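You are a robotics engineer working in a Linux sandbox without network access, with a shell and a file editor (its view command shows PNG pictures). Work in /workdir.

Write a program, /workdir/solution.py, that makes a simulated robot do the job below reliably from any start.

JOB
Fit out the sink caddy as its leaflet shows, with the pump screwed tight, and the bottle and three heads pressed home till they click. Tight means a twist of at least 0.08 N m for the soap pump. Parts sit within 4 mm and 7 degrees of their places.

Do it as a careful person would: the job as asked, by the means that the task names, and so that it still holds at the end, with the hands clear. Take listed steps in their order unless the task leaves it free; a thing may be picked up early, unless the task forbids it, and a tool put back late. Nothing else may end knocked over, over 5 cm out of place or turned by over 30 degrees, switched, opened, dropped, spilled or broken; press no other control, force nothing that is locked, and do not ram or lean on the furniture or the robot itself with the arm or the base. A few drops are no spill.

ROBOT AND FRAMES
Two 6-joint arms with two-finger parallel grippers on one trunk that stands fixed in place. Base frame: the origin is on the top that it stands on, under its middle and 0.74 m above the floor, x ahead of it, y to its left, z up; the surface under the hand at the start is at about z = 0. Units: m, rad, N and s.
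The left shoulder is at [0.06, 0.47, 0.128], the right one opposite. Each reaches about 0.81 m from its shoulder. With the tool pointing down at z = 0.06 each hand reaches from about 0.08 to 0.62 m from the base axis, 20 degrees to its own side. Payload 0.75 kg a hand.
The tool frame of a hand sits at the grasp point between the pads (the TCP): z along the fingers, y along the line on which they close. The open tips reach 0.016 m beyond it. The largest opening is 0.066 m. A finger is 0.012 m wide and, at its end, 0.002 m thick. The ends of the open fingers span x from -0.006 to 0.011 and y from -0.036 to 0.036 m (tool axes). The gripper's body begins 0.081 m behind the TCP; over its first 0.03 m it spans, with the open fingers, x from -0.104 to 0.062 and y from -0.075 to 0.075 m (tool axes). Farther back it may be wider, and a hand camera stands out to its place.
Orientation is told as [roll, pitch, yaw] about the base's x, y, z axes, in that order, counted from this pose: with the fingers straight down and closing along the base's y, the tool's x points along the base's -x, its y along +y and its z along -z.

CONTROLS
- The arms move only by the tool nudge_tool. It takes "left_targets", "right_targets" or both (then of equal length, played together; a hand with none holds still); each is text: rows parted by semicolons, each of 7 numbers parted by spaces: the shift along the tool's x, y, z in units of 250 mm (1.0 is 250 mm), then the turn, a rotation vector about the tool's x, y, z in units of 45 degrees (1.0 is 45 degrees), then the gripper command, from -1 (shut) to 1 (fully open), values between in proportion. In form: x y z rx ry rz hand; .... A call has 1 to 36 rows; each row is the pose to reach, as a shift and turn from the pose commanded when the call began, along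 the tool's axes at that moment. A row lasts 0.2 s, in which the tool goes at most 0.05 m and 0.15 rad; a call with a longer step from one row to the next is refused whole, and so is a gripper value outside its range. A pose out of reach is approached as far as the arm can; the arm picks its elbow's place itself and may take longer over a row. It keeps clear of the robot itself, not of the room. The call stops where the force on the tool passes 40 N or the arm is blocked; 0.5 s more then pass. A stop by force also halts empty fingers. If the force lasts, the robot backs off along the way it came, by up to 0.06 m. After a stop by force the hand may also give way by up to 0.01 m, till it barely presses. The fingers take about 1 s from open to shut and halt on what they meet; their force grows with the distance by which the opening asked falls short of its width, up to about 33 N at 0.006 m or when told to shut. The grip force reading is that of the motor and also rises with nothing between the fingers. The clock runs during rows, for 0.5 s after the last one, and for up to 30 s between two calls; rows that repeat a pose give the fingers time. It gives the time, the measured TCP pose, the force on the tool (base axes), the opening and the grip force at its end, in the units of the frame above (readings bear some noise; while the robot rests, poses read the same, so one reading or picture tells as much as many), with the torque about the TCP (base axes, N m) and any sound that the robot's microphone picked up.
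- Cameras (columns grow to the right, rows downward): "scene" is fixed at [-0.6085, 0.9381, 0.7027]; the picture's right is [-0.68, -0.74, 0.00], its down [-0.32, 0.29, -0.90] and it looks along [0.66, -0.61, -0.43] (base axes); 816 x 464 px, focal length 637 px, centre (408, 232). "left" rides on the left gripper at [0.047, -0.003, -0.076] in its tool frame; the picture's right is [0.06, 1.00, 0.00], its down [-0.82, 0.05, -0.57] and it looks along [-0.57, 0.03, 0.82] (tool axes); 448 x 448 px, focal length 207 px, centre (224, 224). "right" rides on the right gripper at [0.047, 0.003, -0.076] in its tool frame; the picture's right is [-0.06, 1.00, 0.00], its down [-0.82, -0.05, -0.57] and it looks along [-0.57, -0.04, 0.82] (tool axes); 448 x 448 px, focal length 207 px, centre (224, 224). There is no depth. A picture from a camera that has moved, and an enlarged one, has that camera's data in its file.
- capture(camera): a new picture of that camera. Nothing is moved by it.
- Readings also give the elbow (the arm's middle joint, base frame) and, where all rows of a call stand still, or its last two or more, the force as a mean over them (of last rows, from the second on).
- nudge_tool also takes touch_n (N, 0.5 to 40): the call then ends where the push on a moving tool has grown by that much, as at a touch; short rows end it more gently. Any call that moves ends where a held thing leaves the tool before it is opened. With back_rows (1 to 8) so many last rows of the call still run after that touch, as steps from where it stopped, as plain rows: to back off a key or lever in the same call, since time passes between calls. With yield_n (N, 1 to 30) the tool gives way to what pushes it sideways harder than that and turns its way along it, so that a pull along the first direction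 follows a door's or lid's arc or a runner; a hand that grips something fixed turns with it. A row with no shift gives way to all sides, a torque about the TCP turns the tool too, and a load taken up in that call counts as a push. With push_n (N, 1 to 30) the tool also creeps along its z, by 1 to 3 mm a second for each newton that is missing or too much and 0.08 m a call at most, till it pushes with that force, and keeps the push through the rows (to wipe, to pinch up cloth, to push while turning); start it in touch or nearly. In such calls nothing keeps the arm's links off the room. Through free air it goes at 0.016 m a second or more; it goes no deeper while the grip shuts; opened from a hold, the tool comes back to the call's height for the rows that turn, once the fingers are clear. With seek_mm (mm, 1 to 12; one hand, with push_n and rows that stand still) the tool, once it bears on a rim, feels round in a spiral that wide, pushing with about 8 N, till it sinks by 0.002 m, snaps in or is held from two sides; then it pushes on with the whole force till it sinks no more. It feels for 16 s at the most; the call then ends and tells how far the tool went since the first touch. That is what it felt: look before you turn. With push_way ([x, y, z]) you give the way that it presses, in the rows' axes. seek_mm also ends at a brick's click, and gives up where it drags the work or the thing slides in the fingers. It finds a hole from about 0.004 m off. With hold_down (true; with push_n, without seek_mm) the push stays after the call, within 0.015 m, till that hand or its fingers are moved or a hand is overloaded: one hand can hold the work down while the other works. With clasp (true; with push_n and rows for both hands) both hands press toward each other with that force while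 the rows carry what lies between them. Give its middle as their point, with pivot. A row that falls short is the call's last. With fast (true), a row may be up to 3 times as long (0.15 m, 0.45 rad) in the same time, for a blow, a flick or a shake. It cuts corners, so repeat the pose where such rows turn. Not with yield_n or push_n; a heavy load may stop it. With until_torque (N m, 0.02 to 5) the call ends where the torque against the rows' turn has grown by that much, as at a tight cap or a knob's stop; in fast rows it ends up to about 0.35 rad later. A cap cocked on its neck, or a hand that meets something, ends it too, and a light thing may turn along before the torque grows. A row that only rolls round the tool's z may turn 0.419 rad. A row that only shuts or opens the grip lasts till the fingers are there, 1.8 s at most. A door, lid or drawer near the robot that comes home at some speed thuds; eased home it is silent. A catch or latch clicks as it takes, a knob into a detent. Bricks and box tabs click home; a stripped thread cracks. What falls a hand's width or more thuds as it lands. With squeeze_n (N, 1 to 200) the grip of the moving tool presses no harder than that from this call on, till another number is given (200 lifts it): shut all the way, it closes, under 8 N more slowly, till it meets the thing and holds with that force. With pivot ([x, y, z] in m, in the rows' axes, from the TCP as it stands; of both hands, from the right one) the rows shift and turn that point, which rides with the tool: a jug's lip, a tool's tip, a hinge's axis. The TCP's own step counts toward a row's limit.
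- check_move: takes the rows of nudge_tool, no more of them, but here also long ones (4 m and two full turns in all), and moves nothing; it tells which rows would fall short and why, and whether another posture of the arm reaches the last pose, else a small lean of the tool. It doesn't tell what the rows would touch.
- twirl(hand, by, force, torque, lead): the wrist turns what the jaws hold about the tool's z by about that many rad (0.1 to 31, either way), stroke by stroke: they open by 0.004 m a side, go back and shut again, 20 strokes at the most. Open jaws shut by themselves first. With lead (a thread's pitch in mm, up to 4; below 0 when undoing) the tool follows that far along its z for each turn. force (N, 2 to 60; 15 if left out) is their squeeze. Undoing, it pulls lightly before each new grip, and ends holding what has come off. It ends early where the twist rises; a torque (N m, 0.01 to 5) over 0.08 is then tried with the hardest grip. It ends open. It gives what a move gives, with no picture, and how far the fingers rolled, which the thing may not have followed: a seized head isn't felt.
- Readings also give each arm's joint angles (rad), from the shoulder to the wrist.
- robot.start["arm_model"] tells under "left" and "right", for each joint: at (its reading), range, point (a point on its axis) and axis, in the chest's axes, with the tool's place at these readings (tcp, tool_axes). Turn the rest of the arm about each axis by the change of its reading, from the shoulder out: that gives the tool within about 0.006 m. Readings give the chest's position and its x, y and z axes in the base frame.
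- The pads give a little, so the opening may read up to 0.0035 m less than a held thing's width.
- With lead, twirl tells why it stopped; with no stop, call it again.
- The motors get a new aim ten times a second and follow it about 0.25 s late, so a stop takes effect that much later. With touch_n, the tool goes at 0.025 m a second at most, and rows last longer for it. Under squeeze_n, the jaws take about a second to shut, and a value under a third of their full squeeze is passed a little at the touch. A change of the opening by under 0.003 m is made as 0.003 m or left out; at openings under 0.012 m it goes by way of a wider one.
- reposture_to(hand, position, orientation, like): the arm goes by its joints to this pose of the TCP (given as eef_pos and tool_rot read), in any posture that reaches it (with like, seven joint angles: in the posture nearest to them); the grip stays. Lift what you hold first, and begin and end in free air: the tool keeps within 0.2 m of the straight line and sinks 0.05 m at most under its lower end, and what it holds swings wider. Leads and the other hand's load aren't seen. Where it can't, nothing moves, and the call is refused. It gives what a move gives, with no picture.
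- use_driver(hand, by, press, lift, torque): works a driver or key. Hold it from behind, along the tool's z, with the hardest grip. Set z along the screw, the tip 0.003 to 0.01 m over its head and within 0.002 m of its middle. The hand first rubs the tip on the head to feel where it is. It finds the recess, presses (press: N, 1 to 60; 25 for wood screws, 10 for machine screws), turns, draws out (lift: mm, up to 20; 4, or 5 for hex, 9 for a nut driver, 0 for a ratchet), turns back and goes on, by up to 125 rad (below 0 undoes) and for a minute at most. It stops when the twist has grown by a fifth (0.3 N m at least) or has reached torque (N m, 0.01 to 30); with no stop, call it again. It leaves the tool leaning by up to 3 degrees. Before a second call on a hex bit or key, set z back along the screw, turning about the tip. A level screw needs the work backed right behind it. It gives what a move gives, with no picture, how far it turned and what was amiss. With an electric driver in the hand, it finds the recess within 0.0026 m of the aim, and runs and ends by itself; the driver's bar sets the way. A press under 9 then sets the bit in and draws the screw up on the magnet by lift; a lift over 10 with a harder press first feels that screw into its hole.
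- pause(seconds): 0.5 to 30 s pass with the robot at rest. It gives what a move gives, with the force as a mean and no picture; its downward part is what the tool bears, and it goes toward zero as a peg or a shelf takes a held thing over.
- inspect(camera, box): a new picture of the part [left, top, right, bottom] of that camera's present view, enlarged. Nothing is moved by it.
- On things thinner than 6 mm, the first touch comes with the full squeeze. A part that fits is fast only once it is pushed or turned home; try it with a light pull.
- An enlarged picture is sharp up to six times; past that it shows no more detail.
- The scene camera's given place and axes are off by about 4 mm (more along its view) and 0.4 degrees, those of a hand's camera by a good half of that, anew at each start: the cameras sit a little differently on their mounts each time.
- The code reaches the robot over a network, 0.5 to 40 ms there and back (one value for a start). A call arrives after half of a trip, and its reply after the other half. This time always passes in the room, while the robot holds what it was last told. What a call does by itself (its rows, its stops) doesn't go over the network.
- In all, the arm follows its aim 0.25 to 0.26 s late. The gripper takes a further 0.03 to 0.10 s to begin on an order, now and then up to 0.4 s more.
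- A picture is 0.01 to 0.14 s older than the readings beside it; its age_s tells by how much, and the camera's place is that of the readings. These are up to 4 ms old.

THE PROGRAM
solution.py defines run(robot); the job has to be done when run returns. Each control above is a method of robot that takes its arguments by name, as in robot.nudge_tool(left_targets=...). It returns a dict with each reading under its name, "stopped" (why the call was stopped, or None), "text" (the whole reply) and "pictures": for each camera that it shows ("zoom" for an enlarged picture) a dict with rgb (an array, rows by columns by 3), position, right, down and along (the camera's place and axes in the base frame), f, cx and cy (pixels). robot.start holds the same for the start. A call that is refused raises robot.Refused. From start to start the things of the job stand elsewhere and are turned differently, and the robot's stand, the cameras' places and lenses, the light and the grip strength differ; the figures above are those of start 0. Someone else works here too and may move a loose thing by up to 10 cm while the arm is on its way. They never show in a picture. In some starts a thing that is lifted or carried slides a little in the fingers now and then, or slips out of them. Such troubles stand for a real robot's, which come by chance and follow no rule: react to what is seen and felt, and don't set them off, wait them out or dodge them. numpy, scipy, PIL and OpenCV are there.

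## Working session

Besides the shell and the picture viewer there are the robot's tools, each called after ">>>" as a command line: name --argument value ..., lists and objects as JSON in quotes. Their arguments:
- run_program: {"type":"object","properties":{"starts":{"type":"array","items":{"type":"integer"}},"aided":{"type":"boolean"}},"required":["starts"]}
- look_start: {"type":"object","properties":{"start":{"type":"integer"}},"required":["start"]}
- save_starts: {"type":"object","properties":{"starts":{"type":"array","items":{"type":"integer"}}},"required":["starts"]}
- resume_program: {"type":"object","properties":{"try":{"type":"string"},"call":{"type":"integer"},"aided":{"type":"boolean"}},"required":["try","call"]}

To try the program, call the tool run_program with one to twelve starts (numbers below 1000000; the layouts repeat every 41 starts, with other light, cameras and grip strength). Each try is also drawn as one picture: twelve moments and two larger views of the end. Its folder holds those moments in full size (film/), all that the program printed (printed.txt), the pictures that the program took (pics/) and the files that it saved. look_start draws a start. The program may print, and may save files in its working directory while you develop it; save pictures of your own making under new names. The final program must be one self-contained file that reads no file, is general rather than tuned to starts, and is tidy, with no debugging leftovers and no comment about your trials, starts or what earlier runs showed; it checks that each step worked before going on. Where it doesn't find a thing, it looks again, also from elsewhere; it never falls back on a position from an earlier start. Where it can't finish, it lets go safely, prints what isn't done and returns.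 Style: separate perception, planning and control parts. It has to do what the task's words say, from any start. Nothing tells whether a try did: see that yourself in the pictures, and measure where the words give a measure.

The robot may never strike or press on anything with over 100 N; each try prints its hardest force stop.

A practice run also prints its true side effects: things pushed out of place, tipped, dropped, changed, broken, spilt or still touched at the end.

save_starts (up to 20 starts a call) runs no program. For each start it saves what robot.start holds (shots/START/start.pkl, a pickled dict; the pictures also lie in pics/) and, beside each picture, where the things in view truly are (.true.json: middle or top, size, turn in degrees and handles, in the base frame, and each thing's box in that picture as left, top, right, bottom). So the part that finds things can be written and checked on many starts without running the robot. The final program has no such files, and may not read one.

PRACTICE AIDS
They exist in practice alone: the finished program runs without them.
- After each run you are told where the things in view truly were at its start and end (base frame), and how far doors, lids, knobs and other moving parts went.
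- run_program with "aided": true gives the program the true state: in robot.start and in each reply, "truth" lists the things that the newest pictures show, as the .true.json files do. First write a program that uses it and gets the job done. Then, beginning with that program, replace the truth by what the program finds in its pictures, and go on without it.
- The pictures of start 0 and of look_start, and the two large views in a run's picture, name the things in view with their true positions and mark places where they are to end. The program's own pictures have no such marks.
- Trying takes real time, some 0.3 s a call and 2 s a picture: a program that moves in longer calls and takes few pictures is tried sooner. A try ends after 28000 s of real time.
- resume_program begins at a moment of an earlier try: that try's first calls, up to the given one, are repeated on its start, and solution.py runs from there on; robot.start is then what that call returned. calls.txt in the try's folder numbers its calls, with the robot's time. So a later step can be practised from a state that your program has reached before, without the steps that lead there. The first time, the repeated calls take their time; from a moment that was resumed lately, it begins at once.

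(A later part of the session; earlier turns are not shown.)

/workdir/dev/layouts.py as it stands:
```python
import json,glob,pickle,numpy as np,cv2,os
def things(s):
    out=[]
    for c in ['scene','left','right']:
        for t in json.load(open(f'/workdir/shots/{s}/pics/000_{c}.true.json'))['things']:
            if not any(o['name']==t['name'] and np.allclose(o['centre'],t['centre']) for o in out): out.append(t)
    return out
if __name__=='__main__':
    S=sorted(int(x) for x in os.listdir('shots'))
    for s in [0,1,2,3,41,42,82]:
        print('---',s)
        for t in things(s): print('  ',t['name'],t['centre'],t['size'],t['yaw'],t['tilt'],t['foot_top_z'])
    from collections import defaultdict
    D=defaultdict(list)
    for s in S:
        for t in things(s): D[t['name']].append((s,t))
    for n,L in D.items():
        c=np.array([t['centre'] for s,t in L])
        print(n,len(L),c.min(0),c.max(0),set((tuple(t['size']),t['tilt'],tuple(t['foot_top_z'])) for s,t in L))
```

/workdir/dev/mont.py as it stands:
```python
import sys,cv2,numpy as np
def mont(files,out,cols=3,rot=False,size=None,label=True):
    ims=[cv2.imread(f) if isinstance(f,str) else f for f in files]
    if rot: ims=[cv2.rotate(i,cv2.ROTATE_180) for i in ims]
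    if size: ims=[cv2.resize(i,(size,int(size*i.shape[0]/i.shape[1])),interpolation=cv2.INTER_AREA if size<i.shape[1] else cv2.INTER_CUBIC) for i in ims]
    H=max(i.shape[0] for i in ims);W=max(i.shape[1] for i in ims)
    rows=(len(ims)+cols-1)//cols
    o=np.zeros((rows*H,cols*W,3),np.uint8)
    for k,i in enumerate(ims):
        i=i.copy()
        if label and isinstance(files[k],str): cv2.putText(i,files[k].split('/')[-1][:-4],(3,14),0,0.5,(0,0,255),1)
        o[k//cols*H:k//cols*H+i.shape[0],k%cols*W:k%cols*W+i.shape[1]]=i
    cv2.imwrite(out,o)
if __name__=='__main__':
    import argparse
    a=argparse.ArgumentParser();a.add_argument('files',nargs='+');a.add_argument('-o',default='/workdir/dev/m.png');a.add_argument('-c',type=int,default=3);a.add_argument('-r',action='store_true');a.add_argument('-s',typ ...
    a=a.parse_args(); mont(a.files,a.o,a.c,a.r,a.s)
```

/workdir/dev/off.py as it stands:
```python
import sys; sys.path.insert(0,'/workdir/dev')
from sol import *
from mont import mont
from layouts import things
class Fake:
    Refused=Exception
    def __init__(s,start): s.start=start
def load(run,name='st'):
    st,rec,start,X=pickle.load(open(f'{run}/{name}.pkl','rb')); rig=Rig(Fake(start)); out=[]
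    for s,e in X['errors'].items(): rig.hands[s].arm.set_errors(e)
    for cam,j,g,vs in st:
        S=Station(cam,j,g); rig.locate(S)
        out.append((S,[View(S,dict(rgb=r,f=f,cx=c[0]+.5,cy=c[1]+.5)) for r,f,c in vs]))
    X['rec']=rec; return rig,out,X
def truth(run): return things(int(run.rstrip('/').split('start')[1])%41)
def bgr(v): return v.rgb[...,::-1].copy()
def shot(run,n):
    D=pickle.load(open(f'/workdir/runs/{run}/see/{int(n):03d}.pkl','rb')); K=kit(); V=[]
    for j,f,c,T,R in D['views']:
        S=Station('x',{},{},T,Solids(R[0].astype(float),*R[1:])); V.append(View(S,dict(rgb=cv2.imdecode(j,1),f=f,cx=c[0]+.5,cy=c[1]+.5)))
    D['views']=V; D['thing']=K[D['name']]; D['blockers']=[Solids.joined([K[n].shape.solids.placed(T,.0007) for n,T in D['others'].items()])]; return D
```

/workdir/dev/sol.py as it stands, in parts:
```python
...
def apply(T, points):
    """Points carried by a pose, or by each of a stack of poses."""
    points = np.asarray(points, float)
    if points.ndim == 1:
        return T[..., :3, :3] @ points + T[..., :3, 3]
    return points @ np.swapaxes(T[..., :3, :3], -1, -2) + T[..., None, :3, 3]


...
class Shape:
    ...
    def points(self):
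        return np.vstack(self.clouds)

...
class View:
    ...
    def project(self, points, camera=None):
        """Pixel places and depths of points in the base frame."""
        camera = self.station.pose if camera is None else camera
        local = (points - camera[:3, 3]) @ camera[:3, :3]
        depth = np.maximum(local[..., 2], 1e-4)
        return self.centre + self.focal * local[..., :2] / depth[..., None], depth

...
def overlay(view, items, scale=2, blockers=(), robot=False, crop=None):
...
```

```bash
cd /workdir; cat dev/see.py; rm -f dev/m.png; python3 dev/see.py 67_24 6 7 8 9 12 39 43
```

```text
from off import *
# usage: see.py RUN 12 13c ... [-f first pose] ; writes dev/m.png
a=sys.argv[1:]; run=glob.glob('/workdir/runs/%03d_start*%s'%(int(a[0].split('_')[0]),a[0].split('_')[1] if '_' in a[0] else ''))
run=[r for r in run if '_' not in a[0] or r.endswith('start'+a[0].split('_')[1])][0].split('/')[-1]; ims=[]; first='-f' in a
for x in a[1:]:
    if x[0]=='-': continue
    n=int(x.rstrip('abcd')); k='abcd'.index(x[-1]) if x[-1] in 'abcd' else 0
    if os.path.exists(f'/workdir/runs/{run}/see/{n:03d}.jpg'): ims.append(cv2.imread(f'/workdir/runs/{run}/see/{n:03d}.jpg')); continue
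    D=shot(run,n); im=overlay(D['views'][k],[(D['thing'].shape.scaled(D['scale']) if np.abs(D.get('scale',np.ones(3))-1).max()>.01 else D['thing'].shape,D['first' if first else 'pose'])],2,D['blockers']); cv2.putText(im,x,(5,30),0,1,(0,0,255),2); ims.append(im)
mont(ims,'/workdir/dev/m.png',min(len(ims),3 if len(ims)>4 else 2),size=450 if len(ims)>4 else 560)
```

View /workdir/dev/m.png

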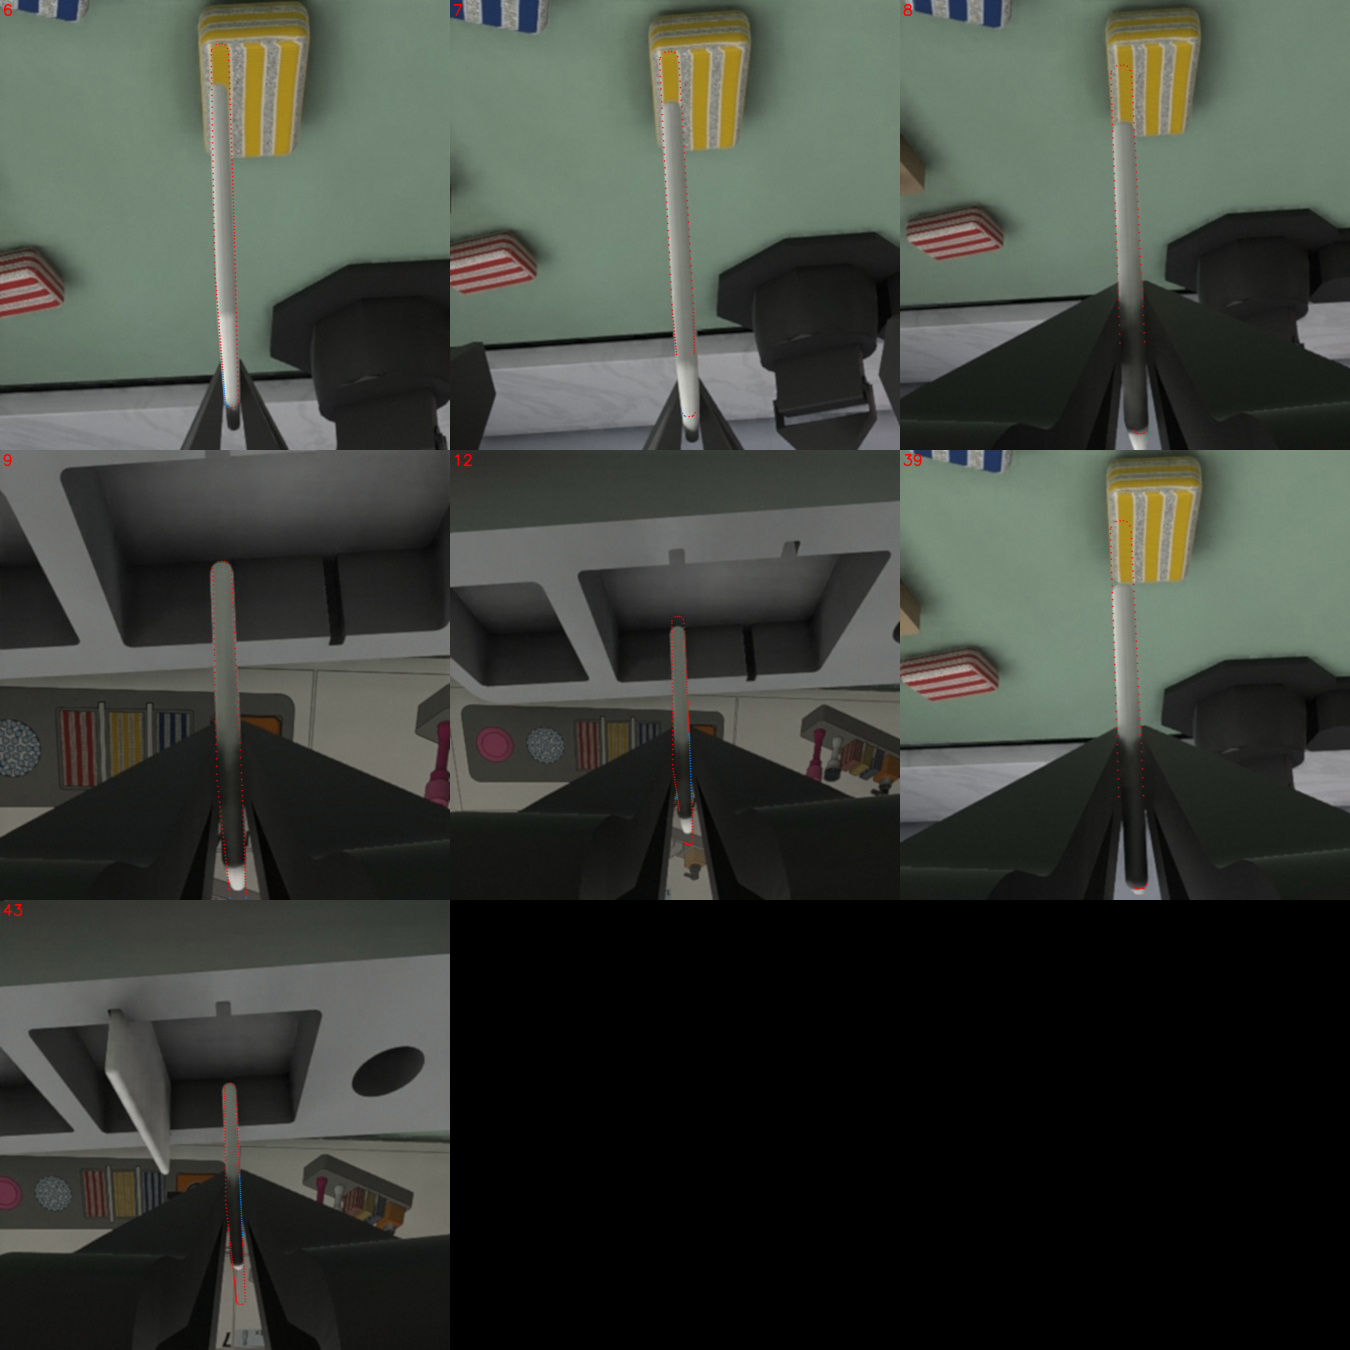

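```bash
cd /workdir; rm -f dev/m.png; python3 dev/see.py 67_24 3 4 5 35 36 37 12c 43c 21
```

```text
(no output)
```

View /workdir/dev/m.png

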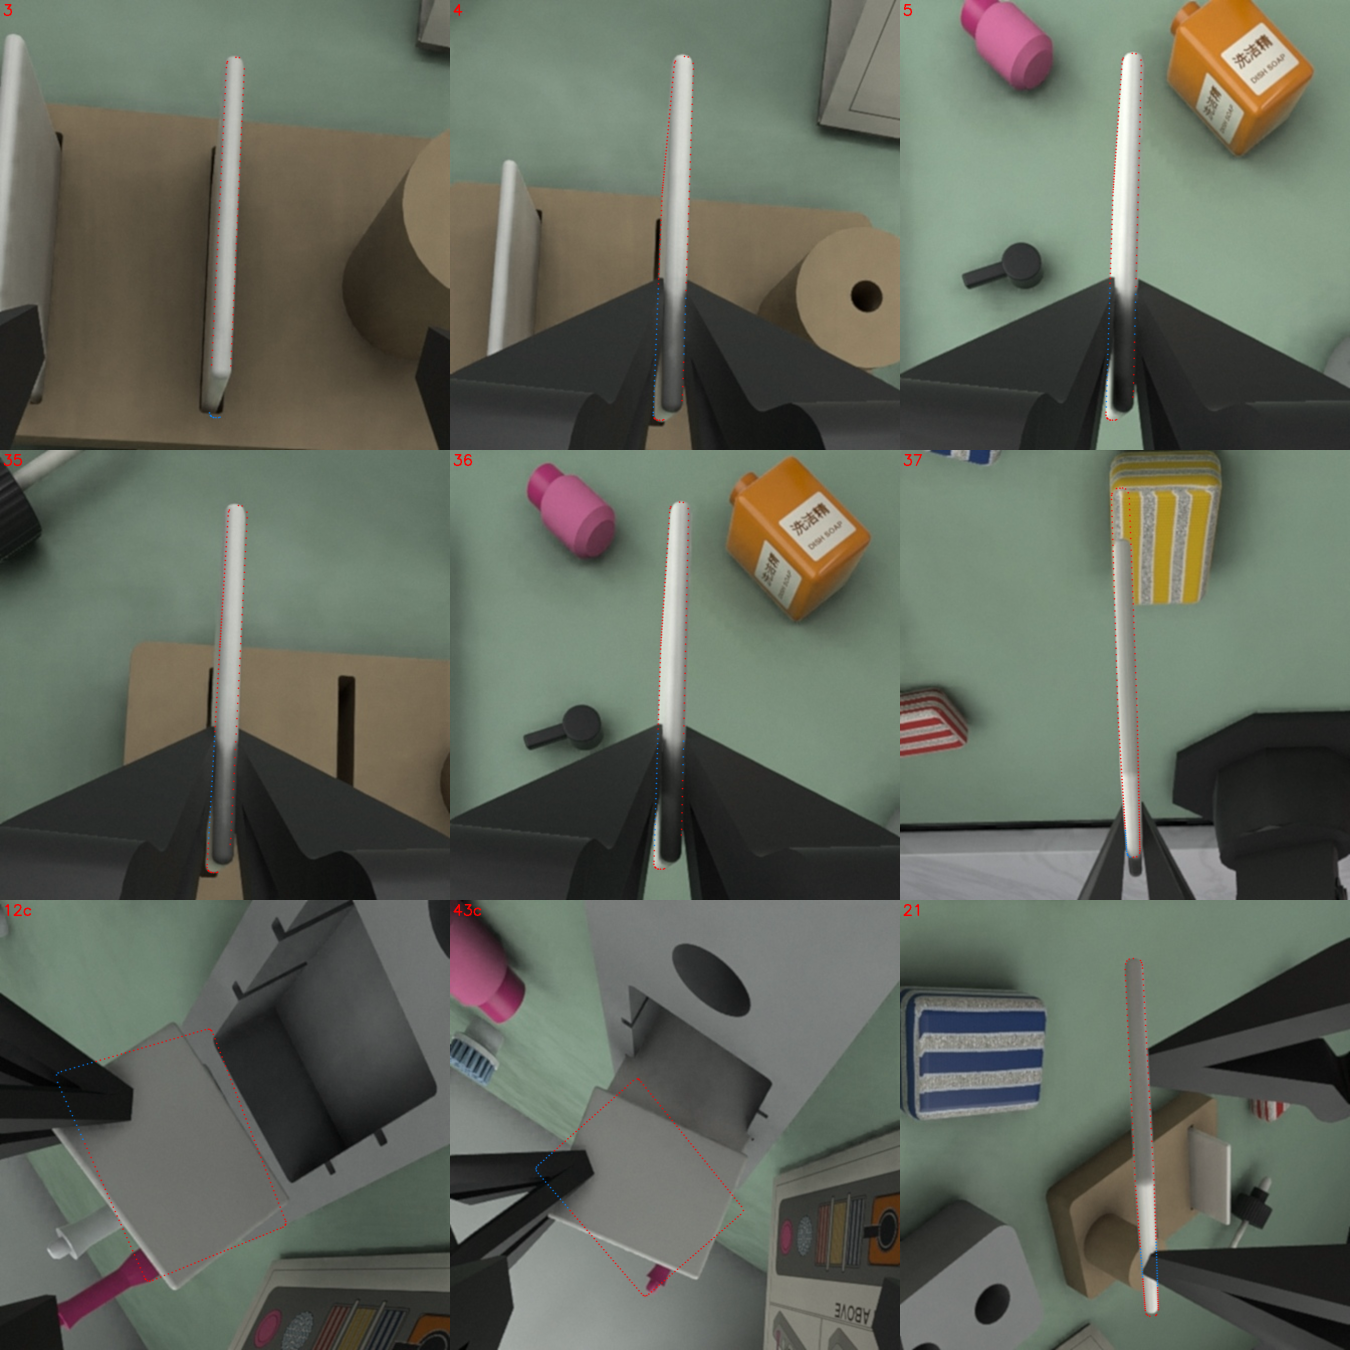

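```bash
cd /workdir; cat dev/src/30_vision.py
```

```text
# ======================================================================================
# Perception: pictures, edges and the fitting of shapes
# ======================================================================================

@dataclass(eq=False)
class Station:
    """A camera standing still, with the state of the robot at that time."""
    camera: str
    joints: dict
    gaps: dict
    pose: np.ndarray = None
    robot: Solids = None


class View:
    """One picture, plain or enlarged, from a station."""

    def __init__(self, station, picture):
        self.station = station
        self.rgb = np.ascontiguousarray(picture["rgb"][..., :3])
        self.focal = picture["f"]
        self.centre = np.array([picture["cx"], picture["cy"]]) - 0.5
        self.size = np.array(self.rgb.shape[1::-1])

    @property
    def eye(self):
        return self.station.pose[:3, 3]

    def project(self, points, camera=None):
        """Pixel places and depths of points in the base frame."""
        camera = self.station.pose if camera is None else camera
        local = (points - camera[:3, 3]) @ camera[:3, :3]
        depth = np.maximum(local[..., 2], 1e-4)
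        return self.centre + self.focal * local[..., :2] / depth[..., None], depth

    def rays(self, pixels):
        local = np.c_[(pixels - self.centre) / self.focal, np.ones(len(pixels))]
        return local @ self.station.pose[:3, :3].T

    def holds(self, pixels, border=3):
        return np.all((pixels >= border) & (pixels <= self.size - 1 - border), axis=-1)

    def shows(self, points, blockers=()):
        """Which points are in the picture and hidden neither by the robot nor by the blockers."""
        seen = self.holds(self.project(points)[0])
        for solids in (self.station.robot, *blockers):
            seen[seen] = ~solids.hide(points[seen], self.eye)
        return seen

    def pixel_size(self, point):
        return self.project(point)[1] / self.focal

    def contrast(self, blur):
        """Brightness and two colour differences, smoothed."""
        mix = np.array([[0.3, 0.45, 0.25], [0.9, -0.9, 0], [-0.35, -0.35, 0.7]], np.float32)
        return cv2.GaussianBlur(cv2.transform(self.rgb.astype(np.float32), mix), (0, 0), blur)


def lookup(image, pixels, border=cv2.BORDER_CONSTANT):
    """The image's values at pixel places of any array shape."""
    places = pixels.astype(np.float32).reshape(-1, pixels.shape[-2], 2)
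    values = [cv2.remap(image, places[i:i + 30000], None, cv2.INTER_LINEAR, borderMode=border)
              for i in range(0, len(places), 30000)]
    return np.concatenate(values).reshape(pixels.shape[:-1] + image.shape[2:])


def edges_near(view, pixels, normals, reach):
    """Up to three edges across each pixel within reach (px): their offsets and merits."""
    step = np.maximum(0.5, reach / 14)
    typical = float(np.median(step))
    stride = max(1.0, typical)
    across = np.arange(-16, 17) * step[:, None]
    sideways = normals[:, None, ::-1] * [-1, 1] * (np.arange(-2, 3) * stride)[:, None]
    places = pixels[:, None, None] + sideways[:, :, None] + (across[..., None] * normals[:, None])[:, None]
    patch = lookup(view.contrast(max(0.7, 0.7 * typical)), places, cv2.BORDER_REPLICATE)
    profile = patch.mean(1)
    slope = length(profile[:, 2:] - profile[:, :-2]) / (2 * step[:, None])
    skew = length(patch[:, 3:].mean(1) - patch[:, :2].mean(1))[:, 1:-1] / (3 * stride)
    before, here, after = slope[:, :-2], slope[:, 1:-1], slope[:, 2:]
    strength = np.where((here > before) & (here >= after), (here - 1.5 * skew[:, 1:-1]) * stride, 0)
    best = np.argsort(-strength, 1)[:, :3]
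    before, here, after, strength = (np.take_along_axis(a, best, 1) for a in (before, here, after, strength))
    peak = 0.5 * (before - after) / np.minimum(before - 2 * here + after, -1e-6)
    strength = np.maximum(strength - 0.8, 0)
    merit = strength / (0.5 * strength + 0.5 * strength[:, :1] + 2.0)
    return (best - 14 + np.clip(peak, -0.5, 0.5)) * step[:, None], merit


def certainty(shift_doubt, turn_doubt, axes=np.eye(3)):
    """The information matrix of a pose with these standard deviations along and about axes."""
    frame = np.kron(np.eye(2), axes)
    doubts = np.r_[np.ones(3) * shift_doubt, np.ones(3) * turn_doubt]
    return frame @ np.diag(doubts ** -2.0) @ frame.T


def on_table(shift_doubt, turn_doubt):
    return certainty((shift_doubt, shift_doubt, 0.02 * MM), (1e-4, 1e-4, turn_doubt))


@dataclass(eq=False)
class Guess:
    """A shape's pose while it is being fitted. prior tells how sure the first pose is, for
    shifts of the pivot (own frame) and turns about it. Fitting fills in the rest."""
    shape: Shape
    pose: np.ndarray
    prior: np.ndarray
    pivot: np.ndarray = None
    support: float = 0.0
    seen: float = 0.0
    doubt: np.ndarray = None

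    def __post_init__(self):
        self.pivot = self.shape.centre if self.pivot is None else np.asarray(self.pivot, float)
        self.first = self.frame  #DEV

    @property
    def frame(self):
        return self.pose @ shift(*self.pivot)

    def spread(self, point):
        """The largest standard deviation of a point (own frame) in any direction."""
        lever = np.c_[np.eye(3), np.cross(np.eye(3), self.pose[:3, :3] @ (point - self.pivot)).T]
        return np.sqrt(np.linalg.eigvalsh(lever @ self.doubt @ lever.T)[-1])


class Match:
    """The edges of one guess in one view, each with the picture's edges near it."""

    def __init__(self, guess, view, blockers, reach):
        self.guess, self.view = guess, view
        self.spacing = max(2 * MM, 3 * view.pixel_size(guess.frame[:3, 3]), guess.shape.radius / 45)
        points, ways = guess.shape.outline(guess.pose, view.eye, self.spacing)
        seen = view.shows(apply(guess.pose, points), blockers)
        self.points, ways = points[seen], ways[seen]
        if len(self.points):
            self.pixels, depth = view.project(apply(guess.pose, self.points))
            ahead = view.project(apply(guess.pose, self.points + 1e-4 * ways))[0]
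            self.normals = unit(ahead - self.pixels)[:, ::-1] * [-1, 1]
            self.scale = depth / view.focal
            self.offsets, self.merits = edges_near(view, self.pixels, self.normals, reach / self.scale)

    def pull(self, width):
        """Per sample: the miss (m), how well it is matched, its standard deviation, the point
        and the direction in which moving the point changes the miss."""
        camera = self.view.station.pose
        points = apply(self.guess.pose, self.points)
        pixels = self.view.project(points)[0]
        misses = (self.offsets - np.sum((pixels - self.pixels) * self.normals, 1)[:, None]) \
            * self.scale[:, None]
        noise = np.hypot(0.45 * self.scale, 0.25 * MM)
        weights = self.merits * np.exp(-0.5 * (misses / np.maximum(width, 1.2 * noise)[:, None]) ** 2)
        total = weights.sum(1)
        depthwise = -np.sum(self.normals * (pixels - self.view.centre), 1) / self.view.focal
        return (np.sum(weights * misses, 1) / (total + 1e-9), total / (total + 0.12),
                np.maximum(noise, width), points, np.c_[self.normals, depthwise] @ camera[:3, :3].T)


def fit(guesses, views, reaches, blockers=(), loose=None):
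    """Moves the guesses, and the stations in loose (station: prior), till the edges agree.
    Each of the reaches is one round with edges sought that far. Returns, per loose station,
    the information that the pictures gave about it."""
    loose = loose or {}
    slots = {item: slice(6 * i, 6 * i + 6) for i, item in enumerate([*guesses, *loose])}
    priors = {**{g: g.prior for g in guesses}, **loose}
    frame = lambda item: item.pose if item in loose else item.frame
    origins = {item: frame(item) for item in slots}
    for reach in reaches:
        solids = {g: g.shape.solids.placed(g.pose, 0.7 * MM) for g in guesses}
        matches = [Match(g, view, [*blockers, *(solids[o] for o in guesses if o is not g)], reach)
                   for g in guesses for view in views]
        matches = [m for m in matches if len(m.points)]
        for width in reach * np.array([0.5, 0.4, 0.3, 0.25, 0.2]):
            evidence, push = np.zeros((6 * len(slots),) * 2), np.zeros(6 * len(slots))
            for match in matches:
                miss, matched, noise, points, ways = match.pull(width)
                J = np.zeros((len(miss), len(push)))
                for item, sign in ((match.guess, 1), (match.view.station, -1)):
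                    if item in slots:
                        J[:, slots[item]] = sign * np.c_[ways, np.cross(points - frame(item)[:3, 3], ways)]
                weighted = J.T * (0.3 * matched / noise ** 2)
                evidence += weighted @ J
                push += weighted @ miss
            total = evidence.copy()
            for item, slot in slots.items():
                total[slot, slot] += priors[item]
                push[slot] -= priors[item] @ twist_between(origins[item], frame(item))
            step = np.linalg.solve(total, push)
            for item, slot in slots.items():
                moved = nudged(frame(item), step[slot])
                item.pose = moved if item in loose else moved @ shift(*-item.pivot)
    doubt = np.linalg.inv(total)
    for g in guesses:
        marks = [(m.pull(0.5 * MM)[1], m.spacing) for m in matches if m.guess is g]
        g.seen = sum(len(a) * spacing for a, spacing in marks)
        g.support = sum(np.sum(a > 0.5) * spacing for a, spacing in marks) / max(g.seen, 1e-9)
        g.doubt = doubt[slots[g], slots[g]]
    return {station: evidence[slots[station], slots[station]] for station in loose}
```

```bash
cd /workdir/dev; cat off.py cp.py; cat > t50.py <<'E'
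from off import *
ims=[]
for n in (5,6,7,8):
    D=shot('067_start24',n); v=D['views'][0]; sh=D['thing'].shape; P=D['pose']; F=D['first']
    lo,hi=sh.points.min(0),sh.points.max(0)
    C=np.array([[0,y,z] if hi[0]-lo[0]<.01 else [y,0,z] for y in ((lo[1],hi[1]) if hi[0]-lo[0]<.01 else (lo[0],hi[0])) for z in (lo[2],hi[2])])
    print(n,'eye',v.eye*1e3,'f',v.focal); print(np.c_[apply(P,C)*1e3,v.project(apply(P,C))[0],v.project(apply(F,C))[0]])
    for T in D['tools']: print(' tool',T[:3,3]*1e3,T[:3,2],T[:3,0], v.project(apply(T,np.array([0,0,.016])))[0])
    im=overlay(v,[(sh,P)],2,D['blockers'])
    for T in D['tools']:
        for x in (-.006,.006):
            cv2.circle(im,tuple((2*v.project(apply(T,np.array([x,0,.016])))[0]).astype(int)),5,(0,255,0),2)
    ims.append(im)
mont(ims[1:3],'m.png',2,size=600)
E
rm -f m.png; python3 t50.py
```

```text
import sys; sys.path.insert(0,'/workdir/dev')
from sol import *
from mont import mont
from layouts import things
class Fake:
    Refused=Exception
    def __init__(s,start): s.start=start
def load(run,name='st'):
    st,rec,start,X=pickle.load(open(f'{run}/{name}.pkl','rb')); rig=Rig(Fake(start)); out=[]
    for s,e in X['errors'].items(): rig.hands[s].arm.set_errors(e)
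    for cam,j,g,vs in st:
        S=Station(cam,j,g); rig.locate(S)
        out.append((S,[View(S,dict(rgb=r,f=f,cx=c[0]+.5,cy=c[1]+.5)) for r,f,c in vs]))
    X['rec']=rec; return rig,out,X
def truth(run): return things(int(run.rstrip('/').split('start')[1])%41)
def bgr(v): return v.rgb[...,::-1].copy()
def shot(run,n):
    D=pickle.load(open(f'/workdir/runs/{run}/see/{int(n):03d}.pkl','rb')); K=kit(); V=[]
    for j,f,c,T,R in D['views']:
        S=Station('x',{},{},T,Solids(R[0].astype(float),*R[1:])); V.append(View(S,dict(rgb=cv2.imdecode(j,1),f=f,cx=c[0]+.5,cy=c[1]+.5)))
    D['views']=V; D['thing']=K[D['name']]; D['blockers']=[Solids.joined([K[n].shape.solids.placed(T,.0007) for n,T in D['others'].items()])]; return D
from off import *
import sol
sol.LOG=lambda *a: print(*a)
def job(run,n):
    S=pickle.load(open(f'/workdir/runs/{run}/cp_{n}.pkl','rb')); J=Job(Fake(S['start'])); load_state(J,S); return J
5 eye [205.92  40.93 355.05] f 517.3
[[199.86 -33.78 206.56 217.76 190.41 218.09 189.53]
 [200.63 -34.84 262.55 231.02  48.85 234.6   49.9 ]
 [199.33  34.97 207.87 210.95 418.03 209.2  417.89]
 [200.1   33.92 263.86 221.46 399.6  221.92 402.98]]
 tool [200.31  26.26 262.95] [-0.02 -0.67 -0.74] [ 0.01 -0.74  0.67] [221.06 315.34]
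 tool [ 304.16 -470.    331.55] [ 0.02 -0.02 -1.  ] [-1.   -0.05 -0.02] [ -231.27 -2403.98]
6 eye [ 202.44 -164.91  342.04] f 712.3
[[200.02 -35.68 205.09 218.03  39.68 219.39  53.01]
 [201.83 -36.08 261.06 222.65 272.77 229.15 282.61]
 [199.58  33.08 205.6  226.89 237.58 228.18 247.75]
 [201.39  32.68 261.57 230.52 406.89 235.34 415.53]]
 tool [200.1   25.73 265.65] [-0.02 -0.67 -0.74] [ 0.01 -0.74  0.67] [233.76 354.8 ]
 tool [202.31 -80.73 322.36] [-0.02  0.69 -0.73] [ 0.   -0.73 -0.69] [232.64 456.97]
7 eye [ 202.26 -131.49  304.81] f 582.4
[[200.08 -36.26 204.32 217.02  46.95 217.71  52.74]
 [201.29 -36.8  260.3  231.45 310.21 228.79 316.2 ]
 [199.98  32.5  204.98 228.09 242.43 229.56 245.13]
 [201.19  31.97 260.96 237.62 415.61 237.11 418.29]]
 tool [200.23  25.85 266.32] [-0.02 -0.67 -0.74] [ 0.01 -0.74  0.67] [239.51 375.04]
 tool [202.44 -47.54 284.16] [-0.03  0.68 -0.73] [-0.02 -0.74 -0.68] [232.35 376.4 ]
8 eye [ 201.45 -110.24  280.7 ] f 500.6
[[200.9  -33.63 204.68 219.02  60.42 218.37  53.49]
 [202.02 -37.55 260.53 231.03 351.04 231.06 355.65]
 [200.58  34.97 209.51 231.43 255.67 229.47 241.88]
 [201.7   31.04 265.36 239.22 432.27 237.21 419.7 ]]
 tool [201.96 105.8  353.73] [-0.02 -0.67 -0.74] [ 0.01 -0.74  0.67] [254.06 654.44]
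 tool [202.06 -26.31 260.01] [-0.02  0.68 -0.74] [-0.01 -0.74 -0.68] [231.11 320.99]
```

View /workdir/dev/m.png

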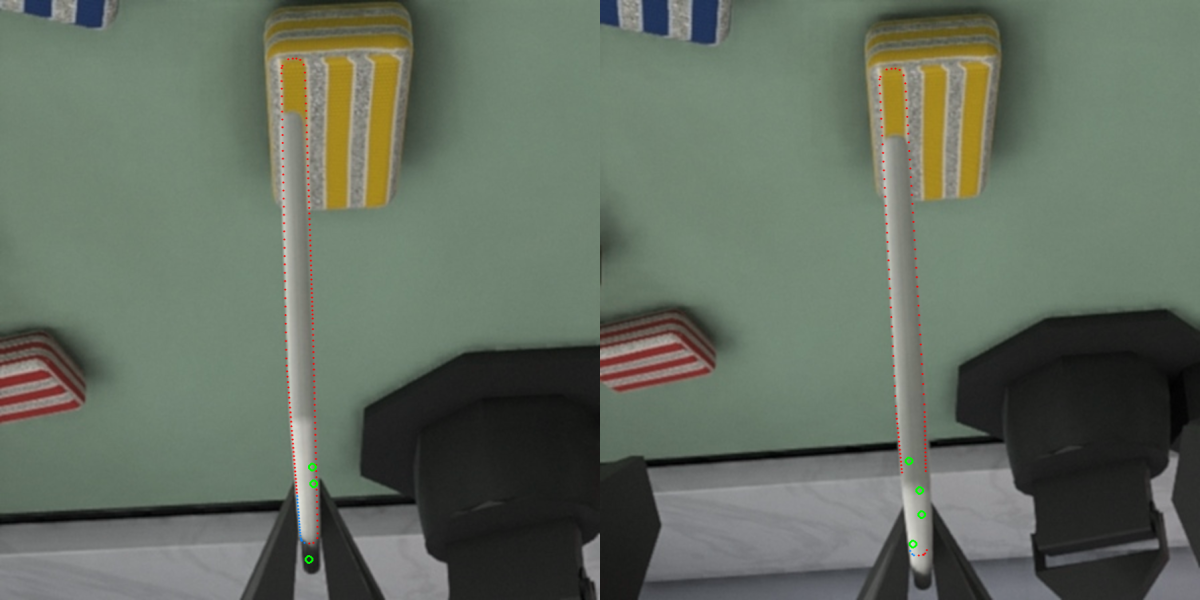

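```bash
cd /workdir; for r in runs/06[0137]_start*; do awk -v r=$r '/^calibration/{c=$0} /   hand (left|right)/{h=$0; n=0; on=1} on&&/divider.*sup/{n++; if(n==2||n==4||n==6){s=s" | "gensub(/.*sup ([0-9.]+) seen [0-9]+ moved/,"\\1",1)} if(n==6){print substr(r,6), s; s=""; on=0}}' $r/log.txt; done 2>&1 | cut -c1-190 | head -50; head -1 runs/06[37]_start*/log.txt | grep -v '^$' | paste - - | cut -c10-200; cat dev/src/35_calibration.py
```

```text
061_start24  | 0.98 [-0.1  1.2  2.3] mm [-0.1  0.5  0. ] deg | 0.92 [ 0.  -0.1  2. ] mm [-0.  -0.  -0.3] deg | 0.98 [ 0.1  0.  -0.8] mm [-0.  -0.9 -0.1] deg
061_start24  | 0.99 [0.5 0.8 0.6] mm [-0.1  0.7  0. ] deg | 0.90 [ 0.  -0.4  0.6] mm [-0.2  0.1 -0.6] deg | 0.96 [ 0.2 -0.  -0.7] mm [-0.1 -0.9 -0.6] deg
063_start27  | 0.97 [-1.4  2.8  0.6] mm [-0.3 -0.2 -0.2] deg | 0.96 [-1.1 -0.1  0. ] mm [-0.1 -0.1 -0.2] deg | 0.94 [ 0.  -1.  -0.8] mm [ 0.8 -0.6 -1.8] deg | 0.93 [ 0.1 -0.2  2. ] mm [1.9 0
063_start35  | 0.94 [-1.5 -0.6  1.5] mm [ 0.1  0.  -0.1] deg | 0.99 [0.1 0.2 0.2] mm [ 1.1 -0.3 -0.3] deg | 0.96 [-0.3  0.2  0.8] mm [0.2 0.5 0.1] deg
063_start35  | 0.84 [-0.6  1.4  0.8] mm [-0.3  1.  -1.6] deg | 0.96 [ 0.2 -0.5  0.7] mm [ 1.8 -0.2  0.2] deg | 0.96 [-0.3  0.3  1.2] mm [ 0.   0.6 -0. ] deg
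067_start24  | 1.00 [ 0.7 -1.6 -1.9] mm [-0.7  1.1 -0.1] deg | 0.92 [-0.1 -1.3  0.7] mm [ 3.4 -0.   0.2] deg | 0.52 [ 0.6 -0.2 -0.9] mm [-0.1  5.4  0.6] deg
067_start24  | 1.00 [0.5 1.6 3. ] mm [ 0.2 -0.5  0.6] deg | 0.98 [-0.4  0.   0.1] mm [0.  0.7 0.7] deg | 0.97 [ 0.4 -0.  -1.7] mm [ 0.4 -2.3 -0.2] deg
067_start24  | 0.92 [ 0.7 -4.  -0.3] mm [ 0.2  0.4 -0.5] deg | 0.82 [-0.1 -0.8  0.9] mm [4.4 0.2 0. ] deg | 0.42 [1.6 0.3 1.3] mm [-0.5  3.7 -0.2] deg
067_start27  | 0.97 [ 0.6  0.2 -0. ] mm [-0.2 -0.7 -1.4] deg | 0.92 [ 0.1 -0.3  0.2] mm [ 0.5 -0.  -1.7] deg | 0.90 [ 0.2 -0.9  1.9] mm [-1.  -0.3  1.9] deg
067_start35  | 0.96 [-1.2  1.4  0.5] mm [-1.  -0.3  0.1] deg | 0.99 [ 0.1 -0.   0.6] mm [ 1.6 -0.3 -0.6] deg | 0.96 [-0.7  0.2  0.7] mm [0.2 0.2 0.1] deg
067_start35  | 0.94 [-0.8 -0.2  0.1] mm [-0.  -0.7 -0.8] deg | 0.95 [ 0.1 -0.6  0.9] mm [ 3.3 -0.2 -0.5] deg | 0.93 [ 1.7 -0.7  2.9] mm [ 0.5  2.4 -1. ] deg
067_start36  | 0.99 [0.4 0.3 1. ] mm [ 0.2 -0.5  0.1] deg | 0.94 [0.3 0.6 1.1] mm [ 1.6 -0.2 -1.4] deg | 0.95 [-1.3 -0.1  2.2] mm [ 0.1  1.6 -0.3] deg
067_start36  | 0.99 [0.5 0.1 1.4] mm [ 0.1 -0.4 -0.5] deg | 0.95 [ 0.3 -0.2  0.9] mm [ 2.  -0.1 -1.6] deg | 0.93 [-1.6  0.   2.2] mm [-0.   1.3 -0. ] deg
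063_start22/log.txt <==	calibration [13, 14] [ 1.7  1.4  1.5  0.9  0.9  3.1  1.1  1.2  3.   1.5  1.  12.6  0.8  2.   1.5  0.9  1.2  1.2  1.2  2.3  1.  11.   1.8  1.1  0.8  1.1  7.9]
063_start27/log.txt <==	calibration [13, 16] [ 3.4  3.3  2.7  2.7  2.4  1.6  1.7  2.4  1.8  1.7  1.4  2.   1.5  8.   6.3 10.4 15.5  6.4  5.   4.6  5.6  5.   7.9  3.3  3.4 13.8  3.   3.6  5. ]
063_start34/log.txt <==	calibration [13, 15] [ 1.7  2.3  1.5  1.5  3.2  4.   3.7  3.1  1.3  2.2 12.7  2.5  1.2  3.1  0.9  0.6  4.9  1.2  1.3  1.3  1.4  3.1  1.5  0.8  2.5  2.9  2.3  1.2]
063_start35/log.txt <==	calibration [13, 15] [2.6 3.3 0.9 1.2 2.  2.2 1.2 1.8 4.  2.4 3.8 1.9 1.7 2.5 1.3 9.3 2.3 1.2 1.  3.4 1.4 3.1 2.1 3.  2.  1.2 2.5 2. ]
063_start36/log.txt <==	calibration [12, 15] [ 2.1  1.9  1.7  2.3  3.4  1.7  2.8  2.6 11.   2.1  3.9  2.1  2.1  1.9  1.5  3.6  1.8  2.8  2.3  3.3  1.2  1.5  1.3  2.3  3.   3.4  1.3]
063_start37/log.txt <==	   not reached: there is no free way for the arm
063_start38/log.txt <==	calibration [14, 14] [ 2.7  1.9  1.5  1.1  0.9  3.7  1.6 12.2  2.   2.4  2.6  4.5  1.2  1.5  3.   1.2  1.6  1.4  2.9  1.4  3.1  1.5  2.6  1.9  1.1  1.5  1.5  1.2]
063_start39/log.txt <==	calibration [16, 14] [ 1.3  1.9  1.3 10.8  3.3  3.6  2.1  1.3  1.4  1.6  1.4  1.8  1.8  5.4 10.2  1.5  1.9  2.7  2.6  1.1  1.   3.6  1.6  2.   2.2  3.2  3.1  2.8  1.4 
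063_start40/log.txt <==	   not reached: there is no free way for the arm
063_start41/log.txt <==	calibration [14, 13] [2.3 1.5 7.  1.5 1.  4.8 1.4 3.  1.2 1.  2.7 3.7 2.2 1.8 5.2 1.5 1.5 1.1 1.7 2.5 3.  2.9 1.  2.3 0.8 1.6 1.2]
067_start24/log.txt <==	calibration [13, 15] [1.3 4.2 1.4 0.9 1.6 1.9 4.  7.  2.  1.1 2.1 2.3 1.6 2.  3.2 1.5 2.  1.1 1.5 0.8 1.6 1.6 4.6 2.4 1.2 0.8 2.3 1.7]
067_start27/log.txt <==	calibration [13, 16] [ 3.3  2.1  1.6  2.6  1.6  2.4  2.   1.9  2.   1.4  1.8  1.5  1.3  7.4  6.  10.9 15.6  6.7  5.3  4.4  4.3  5.2  7.2  3.2  2.9 14.8  3.4  3.6  5.2]
067_start35/log.txt <==	calibration [13, 15] [2.3 3.4 1.  1.  1.4 2.  1.2 1.6 0.8 3.5 2.1 3.5 0.8 2.3 1.6 9.1 3.2 1.7 1.1 3.6 1.6 3.5 2.1 3.1 1.4 1.4 1.5 2.3]
067_start36/log.txt <==	calibration [12, 15] [2.  1.2 0.6 3.3 3.7 2.  2.1 2.3 3.  2.9 3.7 1.6 2.5 1.8 1.8 3.6 2.2 2.8 2.3 3.4 2.1 2.1 1.  1.8 3.3 3.1 1. ]
067_start37/log.txt <==	   not reached: there is no free way for the arm
067_start41/log.txt <==	calibration [14, 13] [2.7 1.4 6.4 1.5 1.5 4.8 1.1 3.1 1.8 1.5 2.5 3.1 2.2 1.6 5.2 1.2 1.2 0.7 2.7 3.1 2.5 3.2 0.9 2.2 1.2 0.7 1.6]


# ======================================================================================
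# Perception: finding the caddy and calibrating the arms on it
# ======================================================================================

FIXED = certainty(1e-6, 1e-6)


def grain_of(image, blur):
    """Direction of the edges as (cos, sin) of its double angle, spread over blur pixels."""
    gx, gy = (cv2.Sobel(image, -1, *d, scale=1 / 8) for d in ((1, 0), (0, 1)))
    xx, yy, xy = (cv2.transform(a * b, np.ones((1, 3))) for a, b in ((gx, gx), (gy, gy), (gx, gy)))
    power = xx + yy
    scale = 1 / (0.3 * power + 0.7 * cv2.dilate(power, np.ones((3, 3))) + 3)
    return cv2.GaussianBlur(np.dstack([(yy - xx) * scale, -2 * xy * scale]), (0, 0), blur) * min(max(blur, 1), 3)


def match_caddy(view, centre, span, yaws):
    """The best fit of the caddy's top in a plan view made from the picture: merit and pose."""
    cell, half = 3 * MM, 54
    x, y = (centre[i] + cell * np.arange(-int(span[i] / cell) - half, int(span[i] / cell) + half + 1) for i in (0, 1))
    pixels, depth = view.project(np.stack(np.broadcast_arrays(x, y[:, None], RIM), -1))
    plan = lookup(view.contrast(0.7), pixels, cv2.BORDER_REPLICATE)
    grain = grain_of(plan, 1.6) * (view.holds(pixels) & (depth > 0.05))[..., None].astype(np.float32)
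    points, ways = CADDY.outline(np.eye(4), UP, cell)
    points, ways = points[points[:, 2] > RIM / 2], ways[points[:, 2] > RIM / 2]
    weights = np.where(np.abs(points[:, 1]) < 40 * MM, 1.0, 0.5)
    best = (0.0, None)
    for yaw in yaws:
        columns, rows = np.round(apply(spin(2, yaw), points)[:, :2] / cell + half).astype(int).T
        angle = 2 * (np.arctan2(ways[:, 1], ways[:, 0]) + yaw)
        template = np.zeros((2 * half + 1, 2 * half + 1, 2), np.float32)
        np.add.at(template, (rows, columns), np.c_[np.cos(angle), np.sin(angle)] * weights[:, None] / weights.sum())
        _, merit, _, (i, j) = cv2.minMaxLoc(cv2.matchTemplate(np.clip(grain, -0.5, 0.5), template, cv2.TM_CCORR))
        if merit > best[0]:
            best = (merit, shift(x[i + half], y[j + half]) @ spin(2, yaw))
    return best


@dataclass
class Sighting:
    """Where a hand camera stood in the caddy's frame at these joint readings. weight turns a
    miss (in the camera's axes) into standard deviations."""
    side: str
    q: np.ndarray
    camera: np.ndarray
    weight: np.ndarray


def sight_caddy(views, caddy, reaches):
    """Fits the camera of these views to the caddy; None if the edges do not agree."""
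    station = views[0].station
    told = station.pose
    guess = Guess(CADDY, caddy, FIXED)
    slack = (reaches[0] / (12 * MM)) ** 1.6
    information = fit([guess], views, reaches, loose={station: certainty(20 * MM * slack, 4 * DEG * slack)})[station]
    camera, station.pose = station.pose, told
    if guess.support < 0.62 or guess.seen < 0.7:
        return None
    axes = np.kron(np.eye(2), camera[:3, :3])
    doubt = np.linalg.inv(axes.T @ information @ axes + np.eye(6)) + np.linalg.inv(certainty(0.25 * MM, 0.05 * DEG))
    return Sighting(station.camera, station.joints[station.camera], inverse(caddy) @ camera,
                    np.linalg.inv(np.linalg.cholesky(doubt)))


def find_caddy(overviews):
    """The caddy's pose according to the overview that shows it best, or None."""
    matches = [(*match_caddy(views[0], (0.3, 0), (0.24, 0.38), np.arange(72) * 5 * DEG), views) for views in overviews]
    for merit, caddy, views in sorted(matches, key=lambda match: -match[0])[:5]:
        sighting = sight_caddy(views, caddy, np.array([12, 8, 5, 3, 2]) * MM) if merit > 0.1 else None
        if sighting:
            return caddy
    return None


def locate_on_caddy(views, caddy, trusted):
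    """A sighting from these views; the caddy is searched for unless the camera's pose is trusted."""
    sighting = sight_caddy(views, caddy, np.array([6, 4, 2.5, 1.5]) * MM) if trusted else None
    if sighting is None:
        yaws = np.arctan2(caddy[1, 0], caddy[0, 0]) + np.arange(-4, 5) * 2.5 * DEG
        merit, near = match_caddy(views[0], caddy[:2, 3], (0.08, 0.08), yaws)
        if merit > 0.1:
            sighting = sight_caddy(views, near, np.array([12, 8, 5, 3, 2, 1.5]) * MM)
    return sighting


def calibrate(arms, sightings, caddy):
    """Sets the errors of both arms so that they explain the sightings. Returns the caddy's pose
    and each sighting's miss in standard deviations."""
    expected = np.tile([5 * MM] * 3 + [0.01] * 3 + [0.03] * 6 + [2 * MM] * 3 + [0.005] * 3, 2)
    told = {side: [s for s in sightings if s.side == side] for side in SIDES}

    def misses(values):
        found = []
        placed = nudged(caddy, np.array([values[36], values[37], 0, 0, 0, values[38]]))
        for side, errors in zip(SIDES, values[:36].reshape(2, 18)):
            arms[side].set_errors(errors)
            if told[side]:
                cameras = arms[side].tool(np.array([s.q for s in told[side]])) @ arms[side].mount
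                gaps = inverse(cameras) @ placed @ np.array([s.camera for s in told[side]])
                twists = np.c_[gaps[:, :3, 3], gaps[:, 2, 1], gaps[:, 0, 2], gaps[:, 1, 0]]
                found += [s.weight @ twist for s, twist in zip(told[side], twists)]
        return placed, np.array(found)

    def cost(values):
        found = misses(values)[1]
        return np.r_[(found / (1 + np.sum(found ** 2, 1, keepdims=True) / 40) ** 0.4).ravel(), values[:36] / expected]

    start = np.r_[arms["left"].errors, arms["right"].errors, 0, 0, 0]
    placed, found = misses(least_squares(cost, start, x_scale=0.01, max_nfev=25).x)
    return placed, length(found)
```

```bash
cd /workdir; cut -c1-140 runs/067_start37/log.txt | grep -n "dish h\|TROUBLE\|pick \|CHECKPOINT dish" | grep -v "confirm dish handle" | head -70
```

```text
29:      candidate dish head [[  94.26 -329.65   21.65]] -9 0.68 0.61
30:   seek dish head [  94.26 -329.65   21.65]
33:   seek dish handle None
47:   confirm dish head 0.66 1.39 0.74
50:   seek dish handle None
53:   pick left lean 1 up 0.0 cost 0.03 [430.5  377.12  62.18]
90:   pick left lean 2 up 0.0 cost 0.09 [421.64 421.33  62.35]
127:   pick left lean 20 up 0.0 cost 0.46 [394.68  30.56  29.59]
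163:   pick right lean 48 up 0.0 cost 0.46 [122.34 220.07  23.01]
280:   pick left lean 0 up 0.0 cost 0.24 [201.27  38.6   20.01]
316:CHECKPOINT dish handle 531 t 778.6 cpu 60
317:TROUBLE 531 the dish handle was not found
326:   confirm dish head 0.79 0.67 0.67
331:      candidate dish handle [[ 292.14 -158.52   53.5 ]] 9 0.92 0.81
332:   seek dish handle [ 292.14 -158.52   53.5 ]
333:CHECKPOINT dish handle 595 t 848.1 cpu 65
334:   route dish handle seat 0.06
335:   pick right lean 0 up 0.0 cost 0.01 [ 292.14 -158.52   73.  ]
336:  [73] dish handle sup 0.97 seen 176 moved [ 0. -0.  0.] mm [-0. -0. -0.] deg
338:  [74] dish handle sup 0.94 seen 234 moved [0.  0.2 0. ] mm [-0.  -0.  -0.3] deg
341:  [75] dish handle in the hand sup 0.98 seen 234 moved [ 0.4 -0.   0.1] mm [ 0.1 -0.1  0.1] deg
343:   route dish handle seat 0.06
345:  [76] dish handle in the hand sup 0.94 seen 234 moved [ 0.1 -0.1 -0. ] mm [-0.  -0.1  0.1] deg
348:  [79] dish handle sup 0.96 seen 810 moved [-0.3  0.3 -0.5] mm [-0.1 -0.   0.2] deg
368:  [83] dish handle sup 0.92 seen 739 moved [ 0.1 -0.1  0. ] mm [-0.   0.   0.2] deg
373:   pick right lean 0 up 0.0 cost 0.0 [ 231.75 -220.39   83.99]
408:CHECKPOINT dish head 699 t 1014.3 cpu 71
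409:   route dish head seat 0.3
410:   pick right lean 15 up 0.0 cost 0.22 [  95.25 -328.25   29.8 ]
411:  [95] dish head sup 0.44 seen 128 moved [-0.3 -0.2 -0. ] mm [-0.  0.  0.] deg
412:TROUBLE 702 the dish head is not where it was expected
420:   confirm dish head 0.71 0.76 0.74
421:CHECKPOINT dish head 766 t 1094.4 cpu 75
422:   route dish head seat 0.5
423:   pick right lean 30 up 0.0 cost 0.27 [  95.01 -327.3    29.2 ]
424:  [96] dish head sup 0.77 seen 220 moved [0.3 0.7 0. ] mm [-0.   0.   0.3] deg
426:  [97] dish head sup 0.43 seen 136 moved [-0.  -0.8 -0. ] mm [ 0.  -0.   0.9] deg
427:TROUBLE 771 the dish head is not where it was expected
435:   confirm dish head 0.75 0.83 0.75
436:CHECKPOINT dish head 835 t 1163.3 cpu 78
437:   route dish head seat 0.5
438:   pick right lean 30 up 0.0 cost 0.27 [  96.87 -328.88   29.2 ]
439:  [98] dish head sup 0.86 seen 314 moved [-0.3  0.3 -0. ] mm [-0.  0.  2.] deg
441:TROUBLE 839 the arm cannot go all the way to the part
442:CHECKPOINT dish head 839 t 1173.0 cpu 80
443:   route dish head seat 0.8
444:   pick right lean 15 up 0.0 cost 0.22 [  94.38 -328.16   29.8 ]
445:  [99] dish head sup 0.39 seen 128 moved [ 0.3 -0.2 -0. ] mm [ 0.   0.  -1.6] deg
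446:TROUBLE 843 the dish head is not where it was expected
454:   confirm dish head 0.77 0.59 0.7
463:   confirm dish head 0.71 1.08 0.67
464:CHECKPOINT dish head 959 t 1289.2 cpu 85
465:   route dish head seat 0.8
466:   pick right lean 42 up 0.0 cost 0.34 [  97.   -326.72   28.46]
467:  [100] dish head sup 0.81 seen 274 moved [-0.3  0.4  0. ] mm [-0.   0.  -0.6] deg
469:  [101] dish head sup 0.75 seen 200 moved [-0.1 -0.1 -0. ] mm [ 0.  -0.  -1.1] deg
472:  [102] dish head in the hand sup 0.67 seen 176 moved [0.5 0.5 1. ] mm [-7.6  6.6  0.1] deg
474:   route dish head seat 0.46
476:  [103] dish head in the hand sup 0.60 seen 156 moved [-0.2  0.  -0. ] mm [ 0.7  0.  -0.2] deg
479:  [106] dish handle sup 0.93 seen 421 moved [0.2 0.3 0.2] mm [ 0.1 -0.   0. ] deg
480:  [107] dish head sup 0.32 seen 642 moved [-0.3 -0.1  0.9] mm [ 0.9 -2.3  0.1] deg
481:TROUBLE 980 the dish head is not where it was expected
489:CHECKPOINT dish head 1040 t 1380.3 cpu 89
490:   route dish head seat 0.96
492:  [108] dish head in the hand sup 0.63 seen 152 moved [-0.1 -0.1  0.2] mm [ 0.3 -0.4 -0.1] deg
495:  [111] dish handle sup 0.94 seen 424 moved [0.1 0.5 0.2] mm [-0.  -0.3  0.1] deg
496:  [112] dish head sup 0.35 seen 696 moved [ 0.1 -0.1  0.8] mm [ 0.5 -3.1  0.2] deg
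497:TROUBLE 1047 the dish head is not where it was expected
```

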